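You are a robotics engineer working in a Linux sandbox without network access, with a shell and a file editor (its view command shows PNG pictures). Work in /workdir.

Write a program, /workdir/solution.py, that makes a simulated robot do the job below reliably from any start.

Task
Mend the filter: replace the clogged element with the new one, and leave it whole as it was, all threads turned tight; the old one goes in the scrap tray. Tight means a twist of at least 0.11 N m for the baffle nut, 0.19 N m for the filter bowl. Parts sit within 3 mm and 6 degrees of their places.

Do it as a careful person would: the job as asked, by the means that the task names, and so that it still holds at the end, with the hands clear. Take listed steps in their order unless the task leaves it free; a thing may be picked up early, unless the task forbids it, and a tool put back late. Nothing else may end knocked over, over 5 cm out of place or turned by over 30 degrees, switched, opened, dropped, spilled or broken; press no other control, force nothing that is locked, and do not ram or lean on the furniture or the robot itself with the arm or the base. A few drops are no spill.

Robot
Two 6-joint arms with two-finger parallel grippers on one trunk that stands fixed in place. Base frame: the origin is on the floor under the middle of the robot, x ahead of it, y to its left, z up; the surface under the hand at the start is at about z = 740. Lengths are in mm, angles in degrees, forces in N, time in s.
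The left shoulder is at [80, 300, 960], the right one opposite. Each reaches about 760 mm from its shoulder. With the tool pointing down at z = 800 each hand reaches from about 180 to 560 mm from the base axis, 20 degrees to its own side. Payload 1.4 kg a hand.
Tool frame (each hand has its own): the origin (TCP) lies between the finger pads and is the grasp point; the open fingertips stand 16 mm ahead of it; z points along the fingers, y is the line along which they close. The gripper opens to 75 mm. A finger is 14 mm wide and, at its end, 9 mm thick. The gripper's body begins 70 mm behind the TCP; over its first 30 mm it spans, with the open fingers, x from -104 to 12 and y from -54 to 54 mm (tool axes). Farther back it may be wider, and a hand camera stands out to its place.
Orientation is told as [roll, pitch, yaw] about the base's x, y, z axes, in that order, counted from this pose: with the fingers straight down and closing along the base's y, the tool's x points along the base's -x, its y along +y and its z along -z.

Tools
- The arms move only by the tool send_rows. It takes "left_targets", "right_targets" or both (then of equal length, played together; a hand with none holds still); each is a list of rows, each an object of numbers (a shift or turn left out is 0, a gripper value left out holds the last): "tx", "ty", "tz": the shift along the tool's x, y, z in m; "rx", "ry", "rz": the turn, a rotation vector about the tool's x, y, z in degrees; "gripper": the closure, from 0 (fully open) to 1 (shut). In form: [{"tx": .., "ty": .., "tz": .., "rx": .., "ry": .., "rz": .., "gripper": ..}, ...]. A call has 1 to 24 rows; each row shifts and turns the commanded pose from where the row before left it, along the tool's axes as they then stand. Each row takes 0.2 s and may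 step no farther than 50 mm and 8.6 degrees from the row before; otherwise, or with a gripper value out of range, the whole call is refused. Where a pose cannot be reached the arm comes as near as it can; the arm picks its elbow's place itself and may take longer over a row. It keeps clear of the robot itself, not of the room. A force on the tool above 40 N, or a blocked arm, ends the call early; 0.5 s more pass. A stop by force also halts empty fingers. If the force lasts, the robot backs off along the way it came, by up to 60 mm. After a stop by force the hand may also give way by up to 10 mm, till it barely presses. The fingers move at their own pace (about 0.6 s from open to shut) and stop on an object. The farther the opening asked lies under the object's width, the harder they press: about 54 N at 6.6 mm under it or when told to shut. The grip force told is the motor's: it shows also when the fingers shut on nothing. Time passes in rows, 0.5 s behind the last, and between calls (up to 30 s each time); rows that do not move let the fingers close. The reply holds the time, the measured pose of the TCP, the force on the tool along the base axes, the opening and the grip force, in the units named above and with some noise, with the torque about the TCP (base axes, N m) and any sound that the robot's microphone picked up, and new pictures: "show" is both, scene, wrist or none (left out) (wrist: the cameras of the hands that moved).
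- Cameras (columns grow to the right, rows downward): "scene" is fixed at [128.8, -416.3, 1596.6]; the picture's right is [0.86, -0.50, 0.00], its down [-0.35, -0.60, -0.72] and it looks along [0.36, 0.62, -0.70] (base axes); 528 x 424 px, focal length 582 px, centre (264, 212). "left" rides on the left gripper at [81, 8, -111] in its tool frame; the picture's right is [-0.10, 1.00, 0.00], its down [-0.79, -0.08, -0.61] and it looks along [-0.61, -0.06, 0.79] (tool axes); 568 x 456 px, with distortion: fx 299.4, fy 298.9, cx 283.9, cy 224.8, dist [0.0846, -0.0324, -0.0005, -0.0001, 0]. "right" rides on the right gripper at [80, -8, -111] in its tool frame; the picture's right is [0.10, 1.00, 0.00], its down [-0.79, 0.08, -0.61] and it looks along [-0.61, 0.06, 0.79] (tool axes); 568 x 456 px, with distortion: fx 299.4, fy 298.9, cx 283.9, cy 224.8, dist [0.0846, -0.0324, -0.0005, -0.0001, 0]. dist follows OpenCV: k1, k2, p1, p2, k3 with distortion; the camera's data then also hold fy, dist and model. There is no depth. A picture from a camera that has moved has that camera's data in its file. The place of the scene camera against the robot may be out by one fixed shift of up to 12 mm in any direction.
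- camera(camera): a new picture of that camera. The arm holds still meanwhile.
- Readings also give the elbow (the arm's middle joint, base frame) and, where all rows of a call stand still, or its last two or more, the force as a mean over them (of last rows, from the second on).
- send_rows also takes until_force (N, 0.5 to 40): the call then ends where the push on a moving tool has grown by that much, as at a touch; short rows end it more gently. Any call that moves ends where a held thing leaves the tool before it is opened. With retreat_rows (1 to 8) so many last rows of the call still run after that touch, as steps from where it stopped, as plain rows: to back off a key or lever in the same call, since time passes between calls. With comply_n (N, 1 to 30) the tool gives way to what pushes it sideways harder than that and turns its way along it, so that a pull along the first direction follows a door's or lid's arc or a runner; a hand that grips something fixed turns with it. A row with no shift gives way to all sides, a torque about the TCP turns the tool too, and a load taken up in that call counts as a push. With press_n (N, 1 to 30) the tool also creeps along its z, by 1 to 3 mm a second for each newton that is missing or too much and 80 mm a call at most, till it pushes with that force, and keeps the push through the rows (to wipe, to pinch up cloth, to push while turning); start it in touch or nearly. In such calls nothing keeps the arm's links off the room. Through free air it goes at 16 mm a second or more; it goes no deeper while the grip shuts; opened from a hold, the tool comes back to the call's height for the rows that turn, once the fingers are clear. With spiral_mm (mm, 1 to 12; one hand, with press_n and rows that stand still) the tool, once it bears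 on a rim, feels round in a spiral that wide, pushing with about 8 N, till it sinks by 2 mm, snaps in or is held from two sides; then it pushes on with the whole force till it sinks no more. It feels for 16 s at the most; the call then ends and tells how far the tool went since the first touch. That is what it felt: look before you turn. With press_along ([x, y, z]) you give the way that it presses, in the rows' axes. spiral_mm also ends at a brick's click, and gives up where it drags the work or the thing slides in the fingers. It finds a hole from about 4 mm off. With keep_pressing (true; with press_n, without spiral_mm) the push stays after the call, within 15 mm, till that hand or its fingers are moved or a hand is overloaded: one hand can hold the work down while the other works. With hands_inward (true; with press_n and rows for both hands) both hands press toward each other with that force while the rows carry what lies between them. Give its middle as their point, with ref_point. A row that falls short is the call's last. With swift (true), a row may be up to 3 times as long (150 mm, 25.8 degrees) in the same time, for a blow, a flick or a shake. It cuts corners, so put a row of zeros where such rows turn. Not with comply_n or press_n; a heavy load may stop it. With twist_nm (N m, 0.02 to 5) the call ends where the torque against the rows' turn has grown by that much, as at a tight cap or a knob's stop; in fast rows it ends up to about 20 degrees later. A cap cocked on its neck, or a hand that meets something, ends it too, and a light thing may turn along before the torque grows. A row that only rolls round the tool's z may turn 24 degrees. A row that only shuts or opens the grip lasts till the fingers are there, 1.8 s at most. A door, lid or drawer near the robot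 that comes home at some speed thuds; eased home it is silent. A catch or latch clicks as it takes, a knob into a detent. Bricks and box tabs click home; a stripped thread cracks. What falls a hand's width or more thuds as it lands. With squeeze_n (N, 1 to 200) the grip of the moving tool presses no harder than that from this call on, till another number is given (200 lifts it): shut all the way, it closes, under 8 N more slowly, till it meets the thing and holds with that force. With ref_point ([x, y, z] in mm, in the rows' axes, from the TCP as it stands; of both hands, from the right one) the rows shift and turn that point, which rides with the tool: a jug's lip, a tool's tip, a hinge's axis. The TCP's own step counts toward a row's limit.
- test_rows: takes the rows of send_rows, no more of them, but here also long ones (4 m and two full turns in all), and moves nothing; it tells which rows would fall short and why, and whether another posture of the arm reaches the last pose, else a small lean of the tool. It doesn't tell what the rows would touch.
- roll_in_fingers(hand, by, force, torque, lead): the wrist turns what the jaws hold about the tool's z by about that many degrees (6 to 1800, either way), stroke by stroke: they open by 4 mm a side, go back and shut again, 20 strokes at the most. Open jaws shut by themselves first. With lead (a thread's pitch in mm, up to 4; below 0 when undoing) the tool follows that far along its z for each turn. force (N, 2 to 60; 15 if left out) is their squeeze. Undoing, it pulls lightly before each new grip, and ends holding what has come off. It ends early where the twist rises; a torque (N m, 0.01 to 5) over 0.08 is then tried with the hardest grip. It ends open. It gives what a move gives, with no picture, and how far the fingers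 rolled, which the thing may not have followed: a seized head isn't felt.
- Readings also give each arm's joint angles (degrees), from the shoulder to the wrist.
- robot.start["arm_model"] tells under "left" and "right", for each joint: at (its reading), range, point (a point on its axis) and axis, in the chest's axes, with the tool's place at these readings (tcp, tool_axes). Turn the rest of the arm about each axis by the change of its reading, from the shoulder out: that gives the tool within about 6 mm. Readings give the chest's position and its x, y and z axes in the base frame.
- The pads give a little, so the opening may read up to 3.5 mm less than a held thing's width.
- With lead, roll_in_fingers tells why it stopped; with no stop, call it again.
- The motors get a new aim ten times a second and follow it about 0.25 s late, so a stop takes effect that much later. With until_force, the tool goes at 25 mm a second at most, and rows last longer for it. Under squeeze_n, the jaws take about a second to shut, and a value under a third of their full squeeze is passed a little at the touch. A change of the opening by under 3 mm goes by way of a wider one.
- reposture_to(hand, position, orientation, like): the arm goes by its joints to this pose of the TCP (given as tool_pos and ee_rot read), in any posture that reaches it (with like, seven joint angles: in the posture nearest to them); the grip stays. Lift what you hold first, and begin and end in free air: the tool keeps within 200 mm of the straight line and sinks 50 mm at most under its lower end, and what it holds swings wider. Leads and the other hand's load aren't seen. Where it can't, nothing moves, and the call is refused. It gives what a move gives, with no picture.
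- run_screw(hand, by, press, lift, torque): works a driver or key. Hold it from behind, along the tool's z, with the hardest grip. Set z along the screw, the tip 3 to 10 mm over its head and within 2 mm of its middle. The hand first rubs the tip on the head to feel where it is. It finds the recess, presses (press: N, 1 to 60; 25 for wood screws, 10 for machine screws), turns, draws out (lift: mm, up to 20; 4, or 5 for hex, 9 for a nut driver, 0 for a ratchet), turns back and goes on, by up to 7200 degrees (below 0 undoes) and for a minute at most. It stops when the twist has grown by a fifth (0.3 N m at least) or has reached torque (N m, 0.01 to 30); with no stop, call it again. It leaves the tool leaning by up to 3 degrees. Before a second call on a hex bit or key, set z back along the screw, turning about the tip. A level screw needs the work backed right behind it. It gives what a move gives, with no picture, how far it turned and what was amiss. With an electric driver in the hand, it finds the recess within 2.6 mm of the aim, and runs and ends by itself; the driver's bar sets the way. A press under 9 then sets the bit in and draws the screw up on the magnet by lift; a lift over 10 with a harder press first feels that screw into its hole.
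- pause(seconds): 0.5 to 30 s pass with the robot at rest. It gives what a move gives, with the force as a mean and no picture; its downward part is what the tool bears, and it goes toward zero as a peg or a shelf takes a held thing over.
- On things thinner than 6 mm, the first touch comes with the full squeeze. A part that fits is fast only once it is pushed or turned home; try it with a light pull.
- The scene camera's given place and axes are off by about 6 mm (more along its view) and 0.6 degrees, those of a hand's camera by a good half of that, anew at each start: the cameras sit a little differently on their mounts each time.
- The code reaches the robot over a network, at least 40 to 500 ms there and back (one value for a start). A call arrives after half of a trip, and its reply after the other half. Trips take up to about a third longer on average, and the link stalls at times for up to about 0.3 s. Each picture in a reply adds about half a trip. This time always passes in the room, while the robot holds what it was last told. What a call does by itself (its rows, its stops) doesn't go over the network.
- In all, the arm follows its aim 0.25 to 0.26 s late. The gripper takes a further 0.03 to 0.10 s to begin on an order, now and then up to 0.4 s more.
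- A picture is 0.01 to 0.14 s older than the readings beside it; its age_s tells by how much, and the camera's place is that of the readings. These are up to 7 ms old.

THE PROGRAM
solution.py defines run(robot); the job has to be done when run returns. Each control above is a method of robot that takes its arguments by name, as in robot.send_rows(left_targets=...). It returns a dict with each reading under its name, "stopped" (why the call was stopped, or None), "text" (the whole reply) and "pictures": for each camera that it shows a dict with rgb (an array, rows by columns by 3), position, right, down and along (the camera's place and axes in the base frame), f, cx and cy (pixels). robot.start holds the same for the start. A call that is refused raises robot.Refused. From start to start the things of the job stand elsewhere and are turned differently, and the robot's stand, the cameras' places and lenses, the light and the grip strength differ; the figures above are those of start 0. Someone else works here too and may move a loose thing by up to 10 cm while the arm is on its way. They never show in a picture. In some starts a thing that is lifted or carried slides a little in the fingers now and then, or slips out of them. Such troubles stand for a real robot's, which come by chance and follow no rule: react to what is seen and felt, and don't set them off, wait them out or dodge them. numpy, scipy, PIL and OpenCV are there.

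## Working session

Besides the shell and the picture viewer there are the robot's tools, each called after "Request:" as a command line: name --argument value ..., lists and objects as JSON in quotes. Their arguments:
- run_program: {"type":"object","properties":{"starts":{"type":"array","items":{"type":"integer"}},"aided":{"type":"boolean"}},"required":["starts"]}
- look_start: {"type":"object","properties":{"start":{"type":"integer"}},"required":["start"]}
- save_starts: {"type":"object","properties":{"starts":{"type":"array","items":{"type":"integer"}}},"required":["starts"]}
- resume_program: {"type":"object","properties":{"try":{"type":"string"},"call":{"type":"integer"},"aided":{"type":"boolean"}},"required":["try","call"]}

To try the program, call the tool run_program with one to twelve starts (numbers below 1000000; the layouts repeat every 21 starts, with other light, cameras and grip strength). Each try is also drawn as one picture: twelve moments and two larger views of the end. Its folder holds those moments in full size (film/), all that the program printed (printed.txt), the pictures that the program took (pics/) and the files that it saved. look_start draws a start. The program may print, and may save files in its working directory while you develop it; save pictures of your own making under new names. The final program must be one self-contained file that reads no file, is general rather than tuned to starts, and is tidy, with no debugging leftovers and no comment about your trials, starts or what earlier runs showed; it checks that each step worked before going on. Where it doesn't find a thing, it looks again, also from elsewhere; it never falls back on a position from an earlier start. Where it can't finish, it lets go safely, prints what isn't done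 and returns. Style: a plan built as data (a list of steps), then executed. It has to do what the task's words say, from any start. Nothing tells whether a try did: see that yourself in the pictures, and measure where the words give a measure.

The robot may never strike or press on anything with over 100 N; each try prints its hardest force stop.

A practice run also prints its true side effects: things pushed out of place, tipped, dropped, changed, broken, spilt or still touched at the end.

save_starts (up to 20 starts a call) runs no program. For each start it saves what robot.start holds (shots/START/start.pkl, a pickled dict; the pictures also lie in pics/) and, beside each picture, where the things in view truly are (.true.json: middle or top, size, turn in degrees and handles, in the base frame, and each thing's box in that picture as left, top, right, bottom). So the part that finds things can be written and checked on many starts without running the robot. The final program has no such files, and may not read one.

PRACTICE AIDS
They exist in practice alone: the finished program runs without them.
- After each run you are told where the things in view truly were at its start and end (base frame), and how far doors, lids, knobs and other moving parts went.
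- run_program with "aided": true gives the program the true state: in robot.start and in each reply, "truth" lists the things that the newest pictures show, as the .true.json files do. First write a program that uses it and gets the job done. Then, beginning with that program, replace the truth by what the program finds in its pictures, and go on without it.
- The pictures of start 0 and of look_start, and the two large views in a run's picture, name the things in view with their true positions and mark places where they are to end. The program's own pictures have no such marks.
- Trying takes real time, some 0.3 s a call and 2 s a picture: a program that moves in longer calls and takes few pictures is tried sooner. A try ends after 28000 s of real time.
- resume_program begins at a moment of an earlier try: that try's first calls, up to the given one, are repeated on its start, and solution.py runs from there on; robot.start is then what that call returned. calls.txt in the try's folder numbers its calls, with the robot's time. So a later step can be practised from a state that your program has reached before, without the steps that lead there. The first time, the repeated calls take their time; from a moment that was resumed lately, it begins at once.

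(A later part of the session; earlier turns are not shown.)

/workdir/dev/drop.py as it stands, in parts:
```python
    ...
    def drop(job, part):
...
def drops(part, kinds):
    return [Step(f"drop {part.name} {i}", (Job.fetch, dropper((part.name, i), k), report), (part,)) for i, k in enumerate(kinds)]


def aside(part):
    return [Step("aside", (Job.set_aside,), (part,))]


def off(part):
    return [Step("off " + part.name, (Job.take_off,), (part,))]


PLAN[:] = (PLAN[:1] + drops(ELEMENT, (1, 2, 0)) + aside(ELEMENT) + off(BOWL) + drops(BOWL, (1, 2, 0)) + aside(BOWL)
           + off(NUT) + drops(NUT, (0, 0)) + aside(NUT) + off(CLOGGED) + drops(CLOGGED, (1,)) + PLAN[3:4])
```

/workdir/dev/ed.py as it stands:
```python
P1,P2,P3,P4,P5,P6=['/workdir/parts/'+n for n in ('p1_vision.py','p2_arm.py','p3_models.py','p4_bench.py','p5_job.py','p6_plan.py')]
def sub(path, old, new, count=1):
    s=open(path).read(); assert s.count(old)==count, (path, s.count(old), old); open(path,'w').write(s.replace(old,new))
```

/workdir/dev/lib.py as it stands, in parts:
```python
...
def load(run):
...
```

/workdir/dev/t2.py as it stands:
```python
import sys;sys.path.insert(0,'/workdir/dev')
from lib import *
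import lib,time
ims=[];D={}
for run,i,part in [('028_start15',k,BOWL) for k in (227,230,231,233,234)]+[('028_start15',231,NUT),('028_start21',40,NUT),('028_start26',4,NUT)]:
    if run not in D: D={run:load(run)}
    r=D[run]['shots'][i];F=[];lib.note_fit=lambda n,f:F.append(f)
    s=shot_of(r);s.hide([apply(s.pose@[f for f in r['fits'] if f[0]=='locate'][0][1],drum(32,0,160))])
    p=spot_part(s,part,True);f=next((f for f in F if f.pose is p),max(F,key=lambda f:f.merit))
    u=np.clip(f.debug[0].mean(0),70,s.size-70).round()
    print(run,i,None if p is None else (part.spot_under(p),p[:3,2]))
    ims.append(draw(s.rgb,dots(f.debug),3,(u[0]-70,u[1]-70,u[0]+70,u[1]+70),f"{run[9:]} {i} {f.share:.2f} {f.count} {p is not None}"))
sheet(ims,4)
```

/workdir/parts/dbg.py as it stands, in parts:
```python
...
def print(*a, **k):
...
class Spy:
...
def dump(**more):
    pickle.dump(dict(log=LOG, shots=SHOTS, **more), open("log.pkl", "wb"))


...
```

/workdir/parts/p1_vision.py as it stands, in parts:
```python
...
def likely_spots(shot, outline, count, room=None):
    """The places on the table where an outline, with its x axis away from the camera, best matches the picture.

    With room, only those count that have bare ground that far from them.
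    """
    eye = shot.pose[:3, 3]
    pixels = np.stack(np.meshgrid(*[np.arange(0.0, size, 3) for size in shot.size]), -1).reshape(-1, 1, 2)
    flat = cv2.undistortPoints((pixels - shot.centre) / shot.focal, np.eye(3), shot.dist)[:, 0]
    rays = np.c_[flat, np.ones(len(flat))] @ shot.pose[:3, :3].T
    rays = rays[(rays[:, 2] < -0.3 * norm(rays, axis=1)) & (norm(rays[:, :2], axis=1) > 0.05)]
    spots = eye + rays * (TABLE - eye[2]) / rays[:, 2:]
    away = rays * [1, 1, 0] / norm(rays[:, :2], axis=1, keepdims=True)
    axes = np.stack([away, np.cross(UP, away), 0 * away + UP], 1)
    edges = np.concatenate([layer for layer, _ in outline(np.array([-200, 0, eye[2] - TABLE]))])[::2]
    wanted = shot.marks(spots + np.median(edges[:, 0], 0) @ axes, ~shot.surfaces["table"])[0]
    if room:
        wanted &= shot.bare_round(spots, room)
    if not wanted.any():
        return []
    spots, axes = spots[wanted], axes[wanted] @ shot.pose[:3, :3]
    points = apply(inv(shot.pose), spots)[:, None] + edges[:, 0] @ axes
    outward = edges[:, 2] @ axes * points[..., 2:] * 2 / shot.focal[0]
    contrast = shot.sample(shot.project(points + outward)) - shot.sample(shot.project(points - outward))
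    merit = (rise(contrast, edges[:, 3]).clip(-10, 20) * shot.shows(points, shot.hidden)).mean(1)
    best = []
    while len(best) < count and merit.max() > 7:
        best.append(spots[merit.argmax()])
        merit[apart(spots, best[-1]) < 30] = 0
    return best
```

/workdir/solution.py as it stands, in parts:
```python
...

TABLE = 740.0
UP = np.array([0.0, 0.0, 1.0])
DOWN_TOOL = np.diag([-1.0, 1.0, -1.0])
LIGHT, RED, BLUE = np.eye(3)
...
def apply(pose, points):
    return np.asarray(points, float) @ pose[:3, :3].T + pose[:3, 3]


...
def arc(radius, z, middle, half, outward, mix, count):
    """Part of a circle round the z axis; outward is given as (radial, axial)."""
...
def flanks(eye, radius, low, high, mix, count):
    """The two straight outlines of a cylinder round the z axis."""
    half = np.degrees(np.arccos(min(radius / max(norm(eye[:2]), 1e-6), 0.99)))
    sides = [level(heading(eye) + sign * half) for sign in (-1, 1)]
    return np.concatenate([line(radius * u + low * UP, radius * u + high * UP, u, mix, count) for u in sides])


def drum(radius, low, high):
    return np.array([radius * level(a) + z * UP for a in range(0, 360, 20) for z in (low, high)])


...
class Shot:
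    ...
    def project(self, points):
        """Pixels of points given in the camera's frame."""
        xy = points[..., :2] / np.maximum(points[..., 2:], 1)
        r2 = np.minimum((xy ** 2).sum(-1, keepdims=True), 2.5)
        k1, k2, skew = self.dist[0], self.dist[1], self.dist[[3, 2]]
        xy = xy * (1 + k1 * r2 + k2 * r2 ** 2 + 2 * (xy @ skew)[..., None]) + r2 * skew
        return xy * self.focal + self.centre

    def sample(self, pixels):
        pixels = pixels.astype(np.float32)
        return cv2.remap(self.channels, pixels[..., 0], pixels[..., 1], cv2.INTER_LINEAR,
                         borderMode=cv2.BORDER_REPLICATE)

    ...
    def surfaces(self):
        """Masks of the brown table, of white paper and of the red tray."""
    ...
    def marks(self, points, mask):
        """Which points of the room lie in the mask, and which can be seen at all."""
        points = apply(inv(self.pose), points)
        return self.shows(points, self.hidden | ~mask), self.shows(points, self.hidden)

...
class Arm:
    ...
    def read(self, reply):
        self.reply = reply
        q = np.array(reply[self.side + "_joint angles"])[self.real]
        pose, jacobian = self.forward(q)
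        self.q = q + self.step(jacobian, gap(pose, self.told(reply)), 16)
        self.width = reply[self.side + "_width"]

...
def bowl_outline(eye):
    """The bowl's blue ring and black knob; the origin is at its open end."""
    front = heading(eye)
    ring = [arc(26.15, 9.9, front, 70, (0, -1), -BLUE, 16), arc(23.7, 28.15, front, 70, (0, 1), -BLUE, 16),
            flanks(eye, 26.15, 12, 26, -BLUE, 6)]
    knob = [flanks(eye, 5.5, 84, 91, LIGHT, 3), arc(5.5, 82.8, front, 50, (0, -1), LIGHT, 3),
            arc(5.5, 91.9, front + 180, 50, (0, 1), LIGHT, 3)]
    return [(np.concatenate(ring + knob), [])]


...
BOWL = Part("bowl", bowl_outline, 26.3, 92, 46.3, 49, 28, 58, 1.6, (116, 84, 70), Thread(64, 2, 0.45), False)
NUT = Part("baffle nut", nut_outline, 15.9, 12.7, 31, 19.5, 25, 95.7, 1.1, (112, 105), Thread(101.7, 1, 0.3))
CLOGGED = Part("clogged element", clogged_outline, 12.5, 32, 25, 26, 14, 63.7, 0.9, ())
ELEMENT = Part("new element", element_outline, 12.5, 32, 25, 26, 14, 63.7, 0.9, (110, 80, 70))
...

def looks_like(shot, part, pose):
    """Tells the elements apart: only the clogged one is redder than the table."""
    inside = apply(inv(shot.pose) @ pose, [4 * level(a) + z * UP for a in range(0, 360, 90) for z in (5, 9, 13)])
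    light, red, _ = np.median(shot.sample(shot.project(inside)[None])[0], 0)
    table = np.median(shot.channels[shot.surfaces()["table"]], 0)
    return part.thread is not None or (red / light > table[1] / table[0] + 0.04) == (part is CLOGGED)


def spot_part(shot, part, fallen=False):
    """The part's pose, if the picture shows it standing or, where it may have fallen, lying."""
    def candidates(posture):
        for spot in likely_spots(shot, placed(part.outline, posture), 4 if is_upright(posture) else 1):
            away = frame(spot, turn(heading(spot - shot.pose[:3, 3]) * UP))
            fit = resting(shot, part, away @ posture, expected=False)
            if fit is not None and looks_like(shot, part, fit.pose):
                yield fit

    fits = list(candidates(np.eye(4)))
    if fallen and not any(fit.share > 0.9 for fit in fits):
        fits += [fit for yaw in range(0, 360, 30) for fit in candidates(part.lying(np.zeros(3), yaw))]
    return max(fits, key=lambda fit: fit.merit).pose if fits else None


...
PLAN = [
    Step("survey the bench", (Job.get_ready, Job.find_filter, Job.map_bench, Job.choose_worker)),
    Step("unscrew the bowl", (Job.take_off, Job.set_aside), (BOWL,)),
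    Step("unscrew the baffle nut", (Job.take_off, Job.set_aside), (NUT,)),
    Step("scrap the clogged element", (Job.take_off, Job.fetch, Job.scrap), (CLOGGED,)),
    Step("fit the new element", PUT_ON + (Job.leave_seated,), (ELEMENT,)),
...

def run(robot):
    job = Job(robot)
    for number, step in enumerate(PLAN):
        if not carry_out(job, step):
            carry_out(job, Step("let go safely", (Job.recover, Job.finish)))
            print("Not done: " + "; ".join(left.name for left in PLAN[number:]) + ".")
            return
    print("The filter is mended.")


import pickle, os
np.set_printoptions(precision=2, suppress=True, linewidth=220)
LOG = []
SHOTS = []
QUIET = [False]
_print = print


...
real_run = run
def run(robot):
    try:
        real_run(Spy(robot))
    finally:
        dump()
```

View /workdir/dev/z.png

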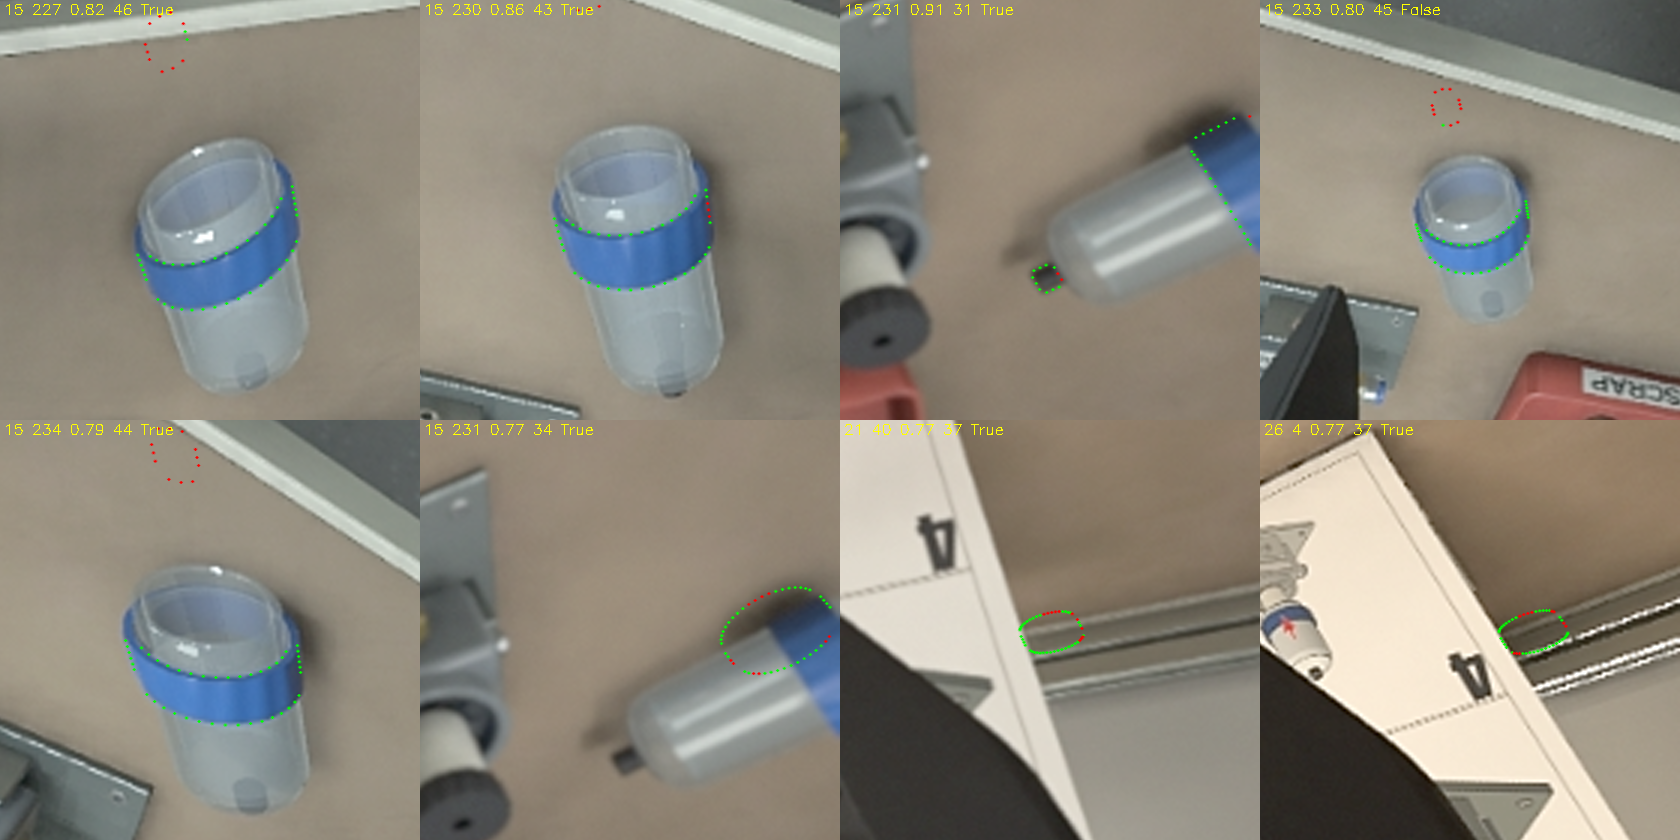

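```bash
cd /workdir; cat > /tmp/e.py <<'E'
exec(open('dev/ed.py').read())
sub(P3,'''    ring = [arc(26.15, 9.9, front, 70, (0, -1), -BLUE, 16), arc(23.7, 28.15, front, 70, (0, 1), -BLUE, 16),
            flanks(eye, 26.15, 12, 26, -BLUE, 6)]
''','''    ring = [arc(23.7 if out * (eye[2] - z) > 0 else 26.15, z, front, 70, (0, out), -BLUE, 16)
            for z, out in ((9.9, -1), (28.15, 1))] + [flanks(eye, 26.15, 12, 26, -BLUE, 6)]
''')
s=open(P4).read();i=s.index('def looks_like');j=s.index('def spot_part')
s=s[:i]+'''def looks_like(shot, part, pose):
    """Whether what the picture shows at the pose has the part's tone near its foot and is no table near its top."""
    foot, top = (apply(pose, drum(0.4 * part.radius, z * part.height, (z + 0.2) * part.height)) for z in (0.2, 0.6))
    light, red, _ = np.median(shot.sample(shot.project(apply(inv(shot.pose), foot))[None])[0], 0)
    table = np.median(shot.channels[shot.surfaces["table"]], 0)
    tone = light / table[0], red / (light + 1) - table[1] / table[0]
    return (all(low < value < high for value, (low, high) in zip(tone, part.tone))
            and shot.marks(top, shot.surfaces["table"])[0].mean() < 0.35)


'''+s[j:]
open(P4,'w').write(s)
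sub(P1,'''~shot.surfaces["table"])[0]
''','''~shot.surfaces["table"])[0] & (spots[:, 0] < REACH)
''')
sub(P1,'''TABLE = 740.0
''','''TABLE = 740.0
REACH = 740.0  # no hand gets farther ahead
''')
E
python3 /tmp/e.py; python3 dev/t2.py;  python3 dev/reg.py '028*' > /tmp/r1.txt & python3 dev/reg.py '028_start1*' f > /tmp/r2.txt; wait; cat /tmp/r1.txt /tmp/r2.txt
cat > /tmp/e.py <<'E'
s=open('dev/drop.py').read();i=s.index('PLAN[:] =')
s=s[:i]+'''def run(robot):
    import zlib
    mode = zlib.crc32(np.asarray(robot.start["pictures"]["scene"]["rgb"]).tobytes()) % 6
    mode = MODES[mode]
    plans = dict(e=drops(ELEMENT, (1, 2, 0, 1)) + aside(ELEMENT),
                 b=off(BOWL) + drops(BOWL, (1, 2, 0, 2)) + aside(BOWL),
                 n=off(BOWL) + aside(BOWL) + off(NUT) + drops(NUT, (0, 1)) + aside(NUT) + off(CLOGGED) + drops(CLOGGED, (1, 0)) + PLAN[3:4])
    PLAN[:] = PLAN[:1] + plans[mode]
    print("The mode is", mode)
    try:
        real_run(Spy(robot))
    finally:
        dump()


MODES = "ebnebb"
'''
open('dev/drop.py','w').write(s)
E
python3 /tmp/e.py; cat parts/p[1-6]*.py parts/dbg.py > solution.py; printf '\n\nreal_run = run\n' >> solution.py; cat dev/drop.py >> solution.py; python3 -m py_compile solution.py; python3 - <<'E'
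import pickle,zlib,numpy as np
print([(n,"ebnebb"[zlib.crc32(np.asarray(pickle.load(open(f'/workdir/shots/{n}/start.pkl','rb'))["pictures"]["scene"]["rgb"]).tobytes())%6]) for n in range(22)])
E
```

```text
028_start15 227 (array([408.38,  75.84, 739.6 ]), array([ 0.9 , -0.44,  0.  ]))
028_start15 230 (array([405.58,  75.7 , 737.29]), array([ 0.9 , -0.44,  0.  ]))
028_start15 231 (array([407.51,  73.93, 741.12]), array([ 0.89, -0.46,  0.  ]))
028_start15 233 (array([410.25,  77.55, 739.7 ]), array([ 0.9 , -0.43,  0.  ]))
028_start15 234 (array([406.97,  78.42, 741.08]), array([ 0.89, -0.46,  0.  ]))
028_start15 231 (array([383.32,  73.48, 739.97]), array([0., 0., 1.]))
028_start21 40 None
028_start26 4 None
[(('baffle nut', 'false'), 1), (('baffle nut', 'ok'), 42), (('clogged element', 'miss'), 1), (('clogged element', 'ok'), 40), (('element', 'false'), 3), (('element', 'ok'), 69), (('filter bowl', 'miss'), 4), (('filter bowl', 'ok'), 29)]
[('028_start15', 227, 'filter bowl', 'miss'), ('028_start15', 230, 'filter bowl', 'miss'), ('028_start15', 231, 'baffle nut', 'false'), ('028_start15', 233, 'filter bowl', 'miss'), ('028_start15', 234, 'filter bowl', 'miss'), ('028_start20', 3, 'element', 'false'), ('028_start21', 39, 'clogged element', 'miss'), ('028_start26', 3, 'element', 'false'), ('028_start6', 8, 'element', 'false')]
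[(('baffle nut', 'false'), 1), (('baffle nut', 'ok'), 15), (('clogged element', 'ok'), 14), (('element', 'ok'), 23), (('filter bowl', 'ok'), 19)]
[('028_start15', 231, 'baffle nut', 'false')]
[(0, 'b'), (1, 'n'), (2, 'n'), (3, 'b'), (4, 'b'), (5, 'b'), (6, 'n'), (7, 'b'), (8, 'b'), (9, 'b'), (10, 'b'), (11, 'b'), (12, 'n'), (13, 'e'), (14, 'b'), (15, 'b'), (16, 'b'), (17, 'n'), (18, 'b'), (19, 'b'), (20, 'b'), (21, 'b')]
```

```bash
cd /workdir; sed -i 's/MODES = "ebnebb"/MODES = "ebnben"/' dev/drop.py; cat > dev/mkdrop.sh <<'E'
cd /workdir; cat parts/p[1-6]*.py parts/dbg.py > solution.py; printf '\n\nreal_run = run\n' >> solution.py; cat dev/drop.py >> solution.py; python3 -m py_compile solution.py
E
sh dev/mkdrop.sh; python3 - <<'E'
import pickle,zlib,numpy as np
print([(n,"ebnben"[zlib.crc32(np.asarray(pickle.load(open(f'/workdir/shots/{n}/start.pkl','rb'))["pictures"]["scene"]["rgb"]).tobytes())%6]) for n in range(22)])
E
```

```text
[(0, 'e'), (1, 'n'), (2, 'n'), (3, 'e'), (4, 'b'), (5, 'b'), (6, 'n'), (7, 'e'), (8, 'b'), (9, 'e'), (10, 'b'), (11, 'e'), (12, 'n'), (13, 'e'), (14, 'b'), (15, 'b'), (16, 'n'), (17, 'n'), (18, 'b'), (19, 'b'), (20, 'e'), (21, 'n')]
```

Request:
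run_program --starts '[0,2,4,5,6,7,8,9,10,13,17,18]' --aided true

```text
start 0: the program ran to its end; ended at 411 s after 258 calls; force stops 0; side effects: filter new is still touched; picture: runs/030_start0/film.png
truly, at the start (base frame, mm): element middle [517.0, 20.0, 756.0], turned -23.0 degrees; baffle nut middle [498.0, 120.0, 842.0], turned -90.0 degrees; filter bowl middle [498.0, 120.0, 844.0], turned -90.0 degrees; clogged element middle [498.0, 120.0, 820.0], turned -90.0 degrees; scrap tray top [528.0, 320.0, 744.0], turned -90.0 degrees; scrap tray middle [528.0, 320.0, 757.0], turned -90.0 degrees; feed cylinder middle [498.0, -533.0, 754.0], turned -90.0 degrees; leaflet middle [718.0, 111.0, 873.0], turned -91.0 degrees; light sensor middle [652.0, -555.0, 761.0], turned -90.0 degrees; pusher middle [588.0, -597.0, 752.0], turned -90.0 degrees
truly, at the end (base frame, mm): element middle [390.0, -74.0, 862.0], turned -8.0 degrees; baffle nut middle [498.0, 120.0, 842.0], turned -90.0 degrees; filter bowl middle [498.0, 120.0, 844.0], turned -90.0 degrees; clogged element middle [498.0, 120.0, 820.0], turned -90.0 degrees; scrap tray top [528.0, 320.0, 744.0], turned -90.0 degrees; scrap tray middle [528.0, 320.0, 757.0], turned -90.0 degrees; leaflet middle [718.0, 111.0, 873.0], turned -91.0 degrees
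The mode is e
The drop ('new element', 0) at [415. 220. 740.] tilt -22
Trouble at 'drop new element 0': dropped on purpose.
The new element is back in the hand: (array([-6.19, -0.22, 25.06]), 29)
The drop ('new element', 1) at [400. 195. 740.] tilt 72
Trouble at 'drop new element 1': dropped on purpose.
Trouble at 'drop new element 1': there is no room for the new element.
Trouble at 'drop new element 1': there is no room for the new element.
Trouble at 'drop new element 1': there is no room for the new element.
Trouble at 'drop new element 1': there is no room for the new element.
Trouble at 'drop new element 1': there is no room for the new element.
Trouble at 'let go safely': there is no room for the new element.
Trouble at 'let go safely': there is no room for the new element.
Trouble at 'let go safely': there is no room for the new element.
Trouble at 'let go safely': there is no room for the new element.
Trouble at 'let go safely': there is no room for the new element.
Trouble at 'let go safely': there is no room for the new element.
Not done: drop new element 1; drop new element 2; drop new element 3; aside.

start 2: the program ran to its end; ended at 1093 s after 432 calls; force stops 0; side effects: none; picture: runs/030_start2/film.png
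truly, at the start (base frame, mm): element middle [556.0, -30.0, 756.0], turned -156.0 degrees; baffle nut middle [498.0, 120.0, 842.0], turned -90.0 degrees; filter bowl middle [498.0, 120.0, 844.0], turned -90.0 degrees; clogged element middle [498.0, 120.0, 820.0], turned -90.0 degrees; scrap tray top [528.0, 320.0, 744.0], turned -90.0 degrees; scrap tray middle [528.0, 320.0, 757.0], turned -90.0 degrees; feed cylinder middle [498.0, -533.0, 754.0], turned -90.0 degrees; pusher middle [588.0, -597.0, 752.0], turned -90.0 degrees
truly, at the end (base frame, mm): element middle [556.0, -30.0, 756.0], turned -156.0 degrees; baffle nut middle [379.0, 149.0, 746.0], turned -113.0 degrees; filter bowl middle [378.0, 1.0, 786.0], turned -87.0 degrees; clogged element middle [523.0, 318.0, 760.0], turned 128.0 degrees; scrap tray top [528.0, 320.0, 744.0], turned -90.0 degrees; scrap tray middle [528.0, 320.0, 757.0], turned -90.0 degrees; feed cylinder middle [498.0, -533.0, 754.0], turned -90.0 degrees; leaflet middle [805.0, 26.0, 873.0], turned -97.0 degrees
The mode is n
The drop ('baffle nut', 0) at [430. 275. 740.] tilt 50
Trouble at 'drop baffle nut 0': dropped on purpose.
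The baffle nut is back in the hand: (array([-2.59, -0.23, 20.44]), 29)
The drop ('baffle nut', 1) at [380. 210. 740.] tilt -22
Trouble at 'drop baffle nut 1': dropped on purpose.
The baffle nut is back in the hand: (array([-3.  ,  0.06, 21.47]), 29)
The drop ('clogged element', 0) at [410. 325. 740.] tilt -22
Trouble at 'drop clogged element 0': dropped on purpose.
Trouble at 'drop clogged element 0': the left arm stopped: stopped in row 8 (left hand): the held thing left the tool; the commanded pose is now the measured one.
The clogged element is back in the hand: (array([-3.03, -0.13, 26.79]), 30)
The drop ('clogged element', 1) at [380. 295. 740.] tilt 50
Trouble at 'drop clogged element 1': dropped on purpose.
Trouble at 'drop clogged element 1': there is no room for the clogged element.
Trouble at 'drop clogged element 1': there is no room for the clogged element.
Trouble at 'drop clogged element 1': the left arm stopped: stopped in row 9 (left hand): the held thing left the tool; the commanded pose is now the measured one.
The clogged element is back in the hand: (array([-4.99, -0.18, 27.47]), 29)
The filter is mended.

start 4: the program ran to its end; ended at 404 s after 171 calls; force stops 0; side effects: none; picture: runs/030_start4/film.png
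truly, at the start (base frame, mm): element middle [571.0, 8.0, 756.0], turned 30.0 degrees; baffle nut middle [498.0, 120.0, 842.0], turned -90.0 degrees; filter bowl middle [498.0, 120.0, 844.0], turned -90.0 degrees; clogged element middle [498.0, 120.0, 820.0], turned -90.0 degrees; scrap tray top [528.0, 320.0, 744.0], turned -90.0 degrees; scrap tray middle [528.0, 320.0, 757.0], turned -90.0 degrees; feed cylinder middle [498.0, -533.0, 754.0], turned -90.0 degrees; light sensor middle [652.0, -555.0, 761.0], turned -90.0 degrees; pusher middle [588.0, -597.0, 752.0], turned -90.0 degrees
truly, at the end (base frame, mm): element middle [571.0, 8.0, 756.0], turned 30.0 degrees; baffle nut middle [498.0, 120.0, 842.0], turned -90.0 degrees; filter bowl middle [420.0, -3.0, 765.0], turned -54.0 degrees; clogged element middle [498.0, 120.0, 820.0], turned -90.0 degrees; scrap tray top [528.0, 320.0, 744.0], turned -90.0 degrees; scrap tray middle [528.0, 320.0, 757.0], turned -90.0 degrees; feed cylinder middle [498.0, -533.0, 754.0], turned -90.0 degrees
The mode is b
The drop ('bowl', 0) at [415. 265. 740.] tilt -22
Trouble at 'drop bowl 0': dropped on purpose.
Trouble at 'drop bowl 0': the bowl has been moved.
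Trouble at 'drop bowl 0': the bowl has been moved.
Trouble at 'drop bowl 0': the bowl doesn't stand where it was put.
Trouble at 'drop bowl 0': the bowl has been moved.
Trouble at 'drop bowl 0': the bowl doesn't stand where it was put.
Not done: drop bowl 0; drop bowl 1; drop bowl 2; drop bowl 3; aside.

start 5: the program ran to its end; ended at 326 s after 143 calls; force stops 0; side effects: none; picture: runs/030_start5/film.png
truly, at the start (base frame, mm): element middle [533.0, -249.0, 756.0], turned -97.0 degrees; baffle nut middle [498.0, 20.0, 842.0], turned -90.0 degrees; filter bowl middle [498.0, 20.0, 844.0], turned -90.0 degrees; clogged element middle [498.0, 20.0, 820.0], turned -90.0 degrees; scrap tray top [528.0, 220.0, 744.0], turned -90.0 degrees; scrap tray middle [528.0, 220.0, 757.0], turned -90.0 degrees; feed cylinder middle [498.0, -633.0, 754.0], turned -90.0 degrees; light sensor middle [652.0, -590.0, 761.0], turned -90.0 degrees; light sensor middle [652.0, -655.0, 761.0], turned -90.0 degrees
truly, at the end (base frame, mm): element middle [533.0, -249.0, 756.0], turned -97.0 degrees; baffle nut middle [498.0, 20.0, 842.0], turned -90.0 degrees; filter bowl middle [350.0, 71.0, 765.0], turned 172.0 degrees; clogged element middle [498.0, 20.0, 820.0], turned -90.0 degrees; scrap tray top [528.0, 220.0, 744.0], turned -90.0 degrees; scrap tray middle [528.0, 220.0, 757.0], turned -90.0 degrees; feed cylinder middle [498.0, -633.0, 754.0], turned -90.0 degrees
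The mode is b
The drop ('bowl', 0) at [355. 105. 740.] tilt -22
Trouble at 'drop bowl 0': dropped on purpose.
Trouble at 'drop bowl 0': the bowl has been moved.
Trouble at 'drop bowl 0': the bowl has been moved.
Trouble at 'drop bowl 0': the bowl has been moved.
Trouble at 'drop bowl 0': the bowl has been moved.
Trouble at 'drop bowl 0': the bowl has been moved.
Not done: drop bowl 0; drop bowl 1; drop bowl 2; drop bowl 3; aside.

start 6: the program ran to its end; ended at 675 s after 265 calls; force stops 0; side effects: none; picture: runs/030_start6/film.png
truly, at the start (base frame, mm): element middle [401.0, -158.0, 756.0], turned 10.0 degrees; baffle nut middle [437.0, -55.0, 842.0], turned -135.0 degrees; filter bowl middle [437.0, -55.0, 844.0], turned -135.0 degrees; clogged element middle [437.0, -55.0, 820.0], turned -135.0 degrees; scrap tray top [600.0, 65.0, 744.0], turned -135.0 degrees; leaflet middle [566.0, -350.0, 873.0], turned -134.0 degrees; scrap tray middle [600.0, 65.0, 757.0], turned -135.0 degrees; light sensor middle [115.0, -595.0, 761.0], turned -135.0 degrees
truly, at the end (base frame, mm): element middle [401.0, -158.0, 756.0], turned 10.0 degrees; baffle nut middle [358.0, 28.0, 746.0], turned 138.0 degrees; filter bowl middle [461.0, 114.0, 786.0], turned -103.0 degrees; clogged element middle [594.0, 61.0, 760.0], turned 175.0 degrees; scrap tray top [596.0, 67.0, 744.0], turned -135.0 degrees; scrap tray middle [596.0, 67.0, 757.0], turned -135.0 degrees; leaflet middle [566.0, -350.0, 873.0], turned -134.0 degrees; light sensor middle [115.0, -595.0, 761.0], turned -135.0 degrees; feed cylinder middle [-24.0, -517.0, 754.0], turned -135.0 degrees; light sensor middle [69.0, -641.0, 761.0], turned -135.0 degrees
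The mode is n
The drop ('baffle nut', 0) at [540. 185. 740.] tilt 50
Trouble at 'drop baffle nut 0': dropped on purpose.
The baffle nut is back in the hand: (array([ 0.91,  0.03, 16.81]), 29)
The drop ('baffle nut', 1) at [330. -10. 740.] tilt -22
Trouble at 'drop baffle nut 1': dropped on purpose.
The baffle nut is back in the hand: (array([-3.29, -0.11, 19.74]), 30)
The clogged element is back in the hand: (array([-2.8 , -0.08, 23.63]), 30)
The drop ('clogged element', 1) at [400.  60. 740.] tilt 50
Trouble at 'drop clogged element 1': dropped on purpose.
The clogged element is back in the hand: (array([-2.5 , -0.15, 25.04]), 32)
The filter is mended.

start 7: the program ran to its end; ended at 522 s after 323 calls; force stops 0; side effects: filter new is still touched; picture: runs/030_start7/film.png
truly, at the start (base frame, mm): element middle [448.0, -176.0, 756.0], turned -10.0 degrees; baffle nut middle [498.0, 70.0, 842.0], turned -90.0 degrees; filter bowl middle [498.0, 70.0, 844.0], turned -90.0 degrees; clogged element middle [498.0, 70.0, 820.0], turned -90.0 degrees; scrap tray top [528.0, 270.0, 744.0], turned -90.0 degrees; scrap tray middle [528.0, 270.0, 757.0], turned -90.0 degrees; feed cylinder middle [498.0, -583.0, 754.0], turned -90.0 degrees; light sensor middle [652.0, -605.0, 761.0], turned -90.0 degrees; pusher middle [588.0, -647.0, 752.0], turned -90.0 degrees
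truly, at the end (base frame, mm): element middle [387.0, 116.0, 878.0], turned -15.0 degrees; baffle nut middle [498.0, 70.0, 842.0], turned -90.0 degrees; filter bowl middle [498.0, 70.0, 844.0], turned -90.0 degrees; clogged element middle [498.0, 70.0, 820.0], turned -90.0 degrees; scrap tray middle [528.0, 270.0, 757.0], turned -90.0 degrees; feed cylinder middle [498.0, -583.0, 754.0], turned -90.0 degrees; leaflet middle [811.0, 15.0, 873.0], turned -102.0 degrees
The mode is e
The drop ('new element', 0) at [ 410. -105.  740.] tilt -22
Trouble at 'drop new element 0': dropped on purpose.
Trouble at 'drop new element 0': the left arm stopped: stopped in row 9 (left hand): the held thing left the tool; the commanded pose is now the measured one.
Trouble at 'drop new element 0': the new element has been moved.
The new element is back in the hand: (array([-3.51, -0.04, 26.37]), 31)
The drop ('new element', 1) at [395.   0. 740.] tilt 72
Trouble at 'drop new element 1': dropped on purpose.
The new element is back in the hand: (array([-2.28,  0.06, 25.24]), 34)
The drop ('new element', 2) at [395. 150. 740.] tilt 50
Trouble at 'drop new element 2': dropped on purpose.
Trouble at 'drop new element 2': there is no room for the new element.
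Trouble at 'drop new element 2': there is no room for the new element.
Trouble at 'drop new element 2': there is no room for the new element.
Trouble at 'drop new element 2': there is no room for the new element.
Trouble at 'drop new element 2': there is no room for the new element.
Trouble at 'let go safely': there is no room for the new element.
Trouble at 'let go safely': there is no room for the new element.
Trouble at 'let go safely': there is no room for the new element.
Trouble at 'let go safely': there is no room for the new element.
Trouble at 'let go safely': there is no room for the new element.
Trouble at 'let go safely': there is no room for the new element.
Not done: drop new element 2; drop new element 3; aside.

start 8: the program ran to its end; ended at 429 s after 227 calls; force stops 0; side effects: none; picture: runs/030_start8/film.png
truly, at the start (base frame, mm): element middle [356.0, 65.0, 756.0], turned 172.0 degrees; baffle nut middle [437.0, -55.0, 842.0], turned -135.0 degrees; filter bowl middle [437.0, -55.0, 844.0], turned -135.0 degrees; clogged element middle [437.0, -55.0, 820.0], turned -135.0 degrees; scrap tray top [600.0, 65.0, 744.0], turned -135.0 degrees; scrap tray middle [600.0, 65.0, 757.0], turned -135.0 degrees; leaflet middle [728.0, -203.0, 873.0], turned -123.0 degrees
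truly, at the end (base frame, mm): element middle [364.0, 50.0, 756.0], turned -85.0 degrees; baffle nut middle [437.0, -55.0, 842.0], turned -135.0 degrees; filter bowl middle [437.0, -55.0, 844.0], turned -135.0 degrees; clogged element middle [437.0, -55.0, 820.0], turned -135.0 degrees; scrap tray top [600.0, 65.0, 744.0], turned -135.0 degrees; scrap tray middle [600.0, 65.0, 757.0], turned -135.0 degrees
The mode is e
The drop ('new element', 0) at [445. 125. 740.] tilt -22
Trouble at 'drop new element 0': dropped on purpose.
The new element is back in the hand: (array([-3.22,  0.01, 25.62]), 30)
The drop ('new element', 1) at [360.  35. 740.] tilt 72
Trouble at 'drop new element 1': dropped on purpose.
The new element is back in the hand: (array([-1.34,  0.09, 27.18]), 30)
The drop ('new element', 2) at [360.  35. 740.] tilt 50
Trouble at 'drop new element 2': dropped on purpose.
The new element is back in the hand: (array([-1.57,  0.06, 27.48]), 30)
The drop ('new element', 3) at [335.  15. 740.] tilt -22
Trouble at 'drop new element 3': dropped on purpose.
The new element is back in the hand: (array([-3.76,  0.11, 26.61]), 30)
The filter is mended.

start 9: the program ran to its end; ended at 926 s after 406 calls; force stops 0; side effects: filter old is still touched; picture: runs/030_start9/film.png
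truly, at the start (base frame, mm): element middle [369.0, -175.0, 756.0], turned -159.0 degrees; baffle nut middle [437.0, -55.0, 842.0], turned -135.0 degrees; filter bowl middle [437.0, -55.0, 844.0], turned -135.0 degrees; clogged element middle [437.0, -55.0, 820.0], turned -135.0 degrees; scrap tray top [600.0, 65.0, 744.0], turned -135.0 degrees; scrap tray middle [600.0, 65.0, 757.0], turned -135.0 degrees; leaflet middle [714.0, -178.0, 873.0], turned -129.0 degrees
truly, at the end (base frame, mm): element middle [369.0, -175.0, 756.0], turned -159.0 degrees; baffle nut middle [357.0, 34.0, 746.0], turned 154.0 degrees; filter bowl middle [465.0, 116.0, 786.0], turned -114.0 degrees; clogged element middle [363.0, 91.0, 875.0], turned 113.0 degrees; scrap tray top [600.0, 65.0, 744.0], turned -135.0 degrees; scrap tray middle [600.0, 65.0, 757.0], turned -135.0 degrees; leaflet middle [714.0, -178.0, 873.0], turned -129.0 degrees
The mode is n
The drop ('baffle nut', 0) at [345.  45. 740.] tilt 50
Trouble at 'drop baffle nut 0': dropped on purpose.
The baffle nut is back in the hand: (array([-2.45,  0.06, 19.23]), 30)
The drop ('baffle nut', 1) at [355.  20. 740.] tilt -22
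Trouble at 'drop baffle nut 1': dropped on purpose.
The baffle nut is back in the hand: (array([-2.03, -0.04, 19.94]), 30)
The drop ('clogged element', 0) at [385.  90. 740.] tilt -22
Trouble at 'drop clogged element 0': dropped on purpose.
Trouble at 'drop clogged element 0': the clogged element doesn't stand where it was put.
Trouble at 'drop clogged element 0': there is no room for the clogged element.
Trouble at 'drop clogged element 0': there is no room for the clogged element.
Trouble at 'drop clogged element 0': there is no room for the clogged element.
Trouble at 'drop clogged element 0': there is no room for the clogged element.
Trouble at 'let go safely': there is no room for the clogged element.
Trouble at 'let go safely': there is no room for the clogged element.
Trouble at 'let go safely': there is no room for the clogged element.
Trouble at 'let go safely': there is no room for the clogged element.
Trouble at 'let go safely': there is no room for the clogged element.
Trouble at 'let go safely': there is no room for the clogged element.
Not done: drop clogged element 0; drop clogged element 1; scrap the clogged element.

start 10: the program ran to its end; ended at 550 s after 240 calls; force stops 0; side effects: filter bowl is still touched; picture: runs/030_start10/film.png
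truly, at the start (base frame, mm): element middle [509.0, -205.0, 756.0], turned 103.0 degrees; baffle nut middle [437.0, -55.0, 842.0], turned -135.0 degrees; filter bowl middle [437.0, -55.0, 844.0], turned -135.0 degrees; clogged element middle [437.0, -55.0, 820.0], turned -135.0 degrees; scrap tray top [600.0, 65.0, 744.0], turned -135.0 degrees; leaflet middle [646.0, -319.0, 873.0], turned -129.0 degrees; scrap tray middle [600.0, 65.0, 757.0], turned -135.0 degrees
truly, at the end (base frame, mm): element middle [509.0, -205.0, 756.0], turned 103.0 degrees; baffle nut middle [437.0, -55.0, 842.0], turned -135.0 degrees; filter bowl middle [499.0, 168.0, 905.0], turned 173.0 degrees; clogged element middle [437.0, -55.0, 820.0], turned -135.0 degrees; scrap tray top [600.0, 65.0, 744.0], turned -135.0 degrees; scrap tray middle [600.0, 65.0, 757.0], turned -135.0 degrees; leaflet middle [646.0, -319.0, 873.0], turned -129.0 degrees
The mode is b
The bowl is back in the hand: (array([-4.43,  0.07, 49.22]), 28)
The drop ('bowl', 1) at [440. 145. 740.] tilt 72
Trouble at 'drop bowl 1': dropped on purpose.
Trouble at 'drop bowl 1': there is no room for the bowl.
Trouble at 'drop bowl 1': there is no room for the bowl.
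Trouble at 'drop bowl 1': there is no room for the bowl.
Trouble at 'drop bowl 1': there is no room for the bowl.
Trouble at 'drop bowl 1': there is no room for the bowl.
Trouble at 'let go safely': there is no room for the bowl.
Trouble at 'let go safely': there is no room for the bowl.
Trouble at 'let go safely': there is no room for the bowl.
Trouble at 'let go safely': there is no room for the bowl.
Trouble at 'let go safely': there is no room for the bowl.
Trouble at 'let go safely': there is no room for the bowl.
Not done: drop bowl 1; drop bowl 2; drop bowl 3; aside.

start 13: the program ran to its end; ended at 611 s after 258 calls; force stops 0; side effects: none; picture: runs/030_start13/film.png
truly, at the start (base frame, mm): element middle [451.0, -237.0, 756.0], turned 166.0 degrees; baffle nut middle [498.0, 20.0, 842.0], turned -90.0 degrees; filter bowl middle [498.0, 20.0, 844.0], turned -90.0 degrees; clogged element middle [498.0, 20.0, 820.0], turned -90.0 degrees; scrap tray top [528.0, 220.0, 744.0], turned -90.0 degrees; scrap tray middle [528.0, 220.0, 757.0], turned -90.0 degrees; light sensor middle [652.0, -590.0, 761.0], turned -90.0 degrees
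truly, at the end (base frame, mm): element middle [451.0, -237.0, 756.0], turned 166.0 degrees; baffle nut middle [380.0, -74.0, 746.0], turned 137.0 degrees; filter bowl middle [383.0, 160.0, 786.0], turned -65.0 degrees; clogged element middle [528.0, 224.0, 760.0], turned -164.0 degrees; scrap tray top [528.0, 220.0, 744.0], turned -90.0 degrees; scrap tray middle [528.0, 220.0, 757.0], turned -90.0 degrees; leaflet middle [814.0, 62.0, 873.0], turned -85.0 degrees; feed cylinder middle [498.0, -633.0, 754.0], turned -90.0 degrees
The mode is n
The drop ('baffle nut', 0) at [405. -45. 740.] tilt 50
Trouble at 'drop baffle nut 0': dropped on purpose.
The baffle nut is back in the hand: (array([-0.89, -0.26, 19.66]), 31)
The drop ('baffle nut', 1) at [380.  35. 740.] tilt -22
Trouble at 'drop baffle nut 1': dropped on purpose.
The baffle nut is back in the hand: (array([-1.86, -0.12, 20.5 ]), 30)
The clogged element is back in the hand: (array([-3.27,  0.17, 26.12]), 31)
The drop ('clogged element', 1) at [375.  45. 740.] tilt 10
Trouble at 'drop clogged element 1': dropped on purpose.
The clogged element is back in the hand: (array([-3.78,  0.07, 27.34]), 31)
The filter is mended.

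start 17: the program ran to its end; ended at 832 s after 388 calls; force stops 0; side effects: filter old is still touched; picture: runs/030_start17/film.png
truly, at the start (base frame, mm): element middle [401.0, 47.0, 756.0], turned -3.0 degrees; baffle nut middle [498.0, 70.0, 842.0], turned -90.0 degrees; filter bowl middle [498.0, 70.0, 844.0], turned -90.0 degrees; clogged element middle [498.0, 70.0, 820.0], turned -90.0 degrees; scrap tray top [528.0, 270.0, 744.0], turned -90.0 degrees; scrap tray middle [528.0, 270.0, 757.0], turned -90.0 degrees; feed cylinder middle [498.0, -583.0, 754.0], turned -90.0 degrees; light sensor middle [652.0, -540.0, 761.0], turned -90.0 degrees; light sensor middle [652.0, -605.0, 761.0], turned -90.0 degrees; pusher middle [588.0, -647.0, 752.0], turned -90.0 degrees; leaflet middle [777.0, 83.0, 873.0], turned -87.0 degrees
truly, at the end (base frame, mm): element middle [401.0, 47.0, 756.0], turned -3.0 degrees; baffle nut middle [396.0, 195.0, 746.0], turned 156.0 degrees; filter bowl middle [380.0, -97.0, 786.0], turned -99.0 degrees; clogged element middle [406.0, 315.0, 874.0], turned -7.0 degrees; scrap tray top [528.0, 270.0, 744.0], turned -90.0 degrees; scrap tray middle [528.0, 270.0, 757.0], turned -90.0 degrees; feed cylinder middle [498.0, -583.0, 754.0], turned -90.0 degrees; leaflet middle [777.0, 83.0, 873.0], turned -87.0 degrees
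The mode is n
The drop ('baffle nut', 0) at [430. 280. 740.] tilt 50
Trouble at 'drop baffle nut 0': dropped on purpose.
The baffle nut is back in the hand: (array([-1.56,  0.02, 20.72]), 28)
The drop ('baffle nut', 1) at [410. 310. 740.] tilt -22
Trouble at 'drop baffle nut 1': dropped on purpose.
The baffle nut is back in the hand: (array([-1.96,  0.03, 20.4 ]), 29)
The drop ('clogged element', 0) at [410. 315. 740.] tilt -22
Trouble at 'drop clogged element 0': dropped on purpose.
Trouble at 'drop clogged element 0': there is no room for the clogged element.
Trouble at 'drop clogged element 0': there is no room for the clogged element.
Trouble at 'drop clogged element 0': there is no room for the clogged element.
Trouble at 'drop clogged element 0': there is no room for the clogged element.
Trouble at 'drop clogged element 0': there is no room for the clogged element.
Trouble at 'let go safely': there is no room for the clogged element.
Trouble at 'let go safely': there is no room for the clogged element.
Trouble at 'let go safely': there is no room for the clogged element.
Trouble at 'let go safely': there is no room for the clogged element.
Trouble at 'let go safely': there is no room for the clogged element.
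Trouble at 'let go safely': there is no room for the clogged element.
Not done: drop clogged element 0; drop clogged element 1; scrap the clogged element.

start 18: the program ran to its end; ended at 865 s after 367 calls; force stops 0; side effects: filter bowl on the floor; picture: runs/030_start18/film.png
truly, at the start (base frame, mm): element middle [470.0, -116.0, 756.0], turned 8.0 degrees; baffle nut middle [437.0, -55.0, 842.0], turned -135.0 degrees; filter bowl middle [437.0, -55.0, 844.0], turned -135.0 degrees; scrap tray top [600.0, 65.0, 744.0], turned -135.0 degrees; leaflet middle [563.0, -318.0, 873.0], turned -134.0 degrees; scrap tray middle [600.0, 65.0, 757.0], turned -135.0 degrees; light sensor middle [115.0, -595.0, 761.0], turned -135.0 degrees
truly, at the end (base frame, mm): element middle [470.0, -116.0, 756.0], turned 8.0 degrees; baffle nut middle [437.0, -55.0, 842.0], turned -135.0 degrees; clogged element middle [437.0, -55.0, 820.0], turned -135.0 degrees; scrap tray top [600.0, 65.0, 744.0], turned -135.0 degrees; leaflet middle [563.0, -318.0, 873.0], turned -134.0 degrees
The mode is b
The bowl is back in the hand: (array([-3.99,  0.06, 50.38]), 29)
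The drop ('bowl', 1) at [565. 210. 740.] tilt 72
Trouble at 'drop bowl 1': dropped on purpose.
Trouble at 'drop bowl 1': there is no room for the bowl.
The bowl is back in the hand: (array([-1.85,  0.02, 48.51]), 28)
The drop ('bowl', 2) at [505. 125. 740.] tilt 10
Trouble at 'drop bowl 2': dropped on purpose.
The bowl is back in the hand: (array([-0.25, -0.02, 50.16]), 29)
The drop ('bowl', 3) at [540. 200. 740.] tilt 72
Trouble at 'drop bowl 3': dropped on purpose.
Trouble at 'drop bowl 3': a pose is out of the left arm's reach.
Trouble at 'drop bowl 3': there is no room for the bowl.
Trouble at 'drop bowl 3': there is no room for the bowl.
Trouble at 'drop bowl 3': there is no room for the bowl.
Trouble at 'drop bowl 3': there is no room for the bowl.
Trouble at 'let go safely': there is no room for the bowl.
Trouble at 'let go safely': there is no room for the bowl.
Trouble at 'let go safely': the left arm stopped: stopped in row 5 (left hand): the held thing left the tool; the commanded pose is now the measured one.
Trouble at 'let go safely': the bowl can't be found.
Trouble at 'let go safely': the bowl can't be found.
Trouble at 'let go safely': the bowl can't be found.
Not done: drop bowl 3; aside.
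```

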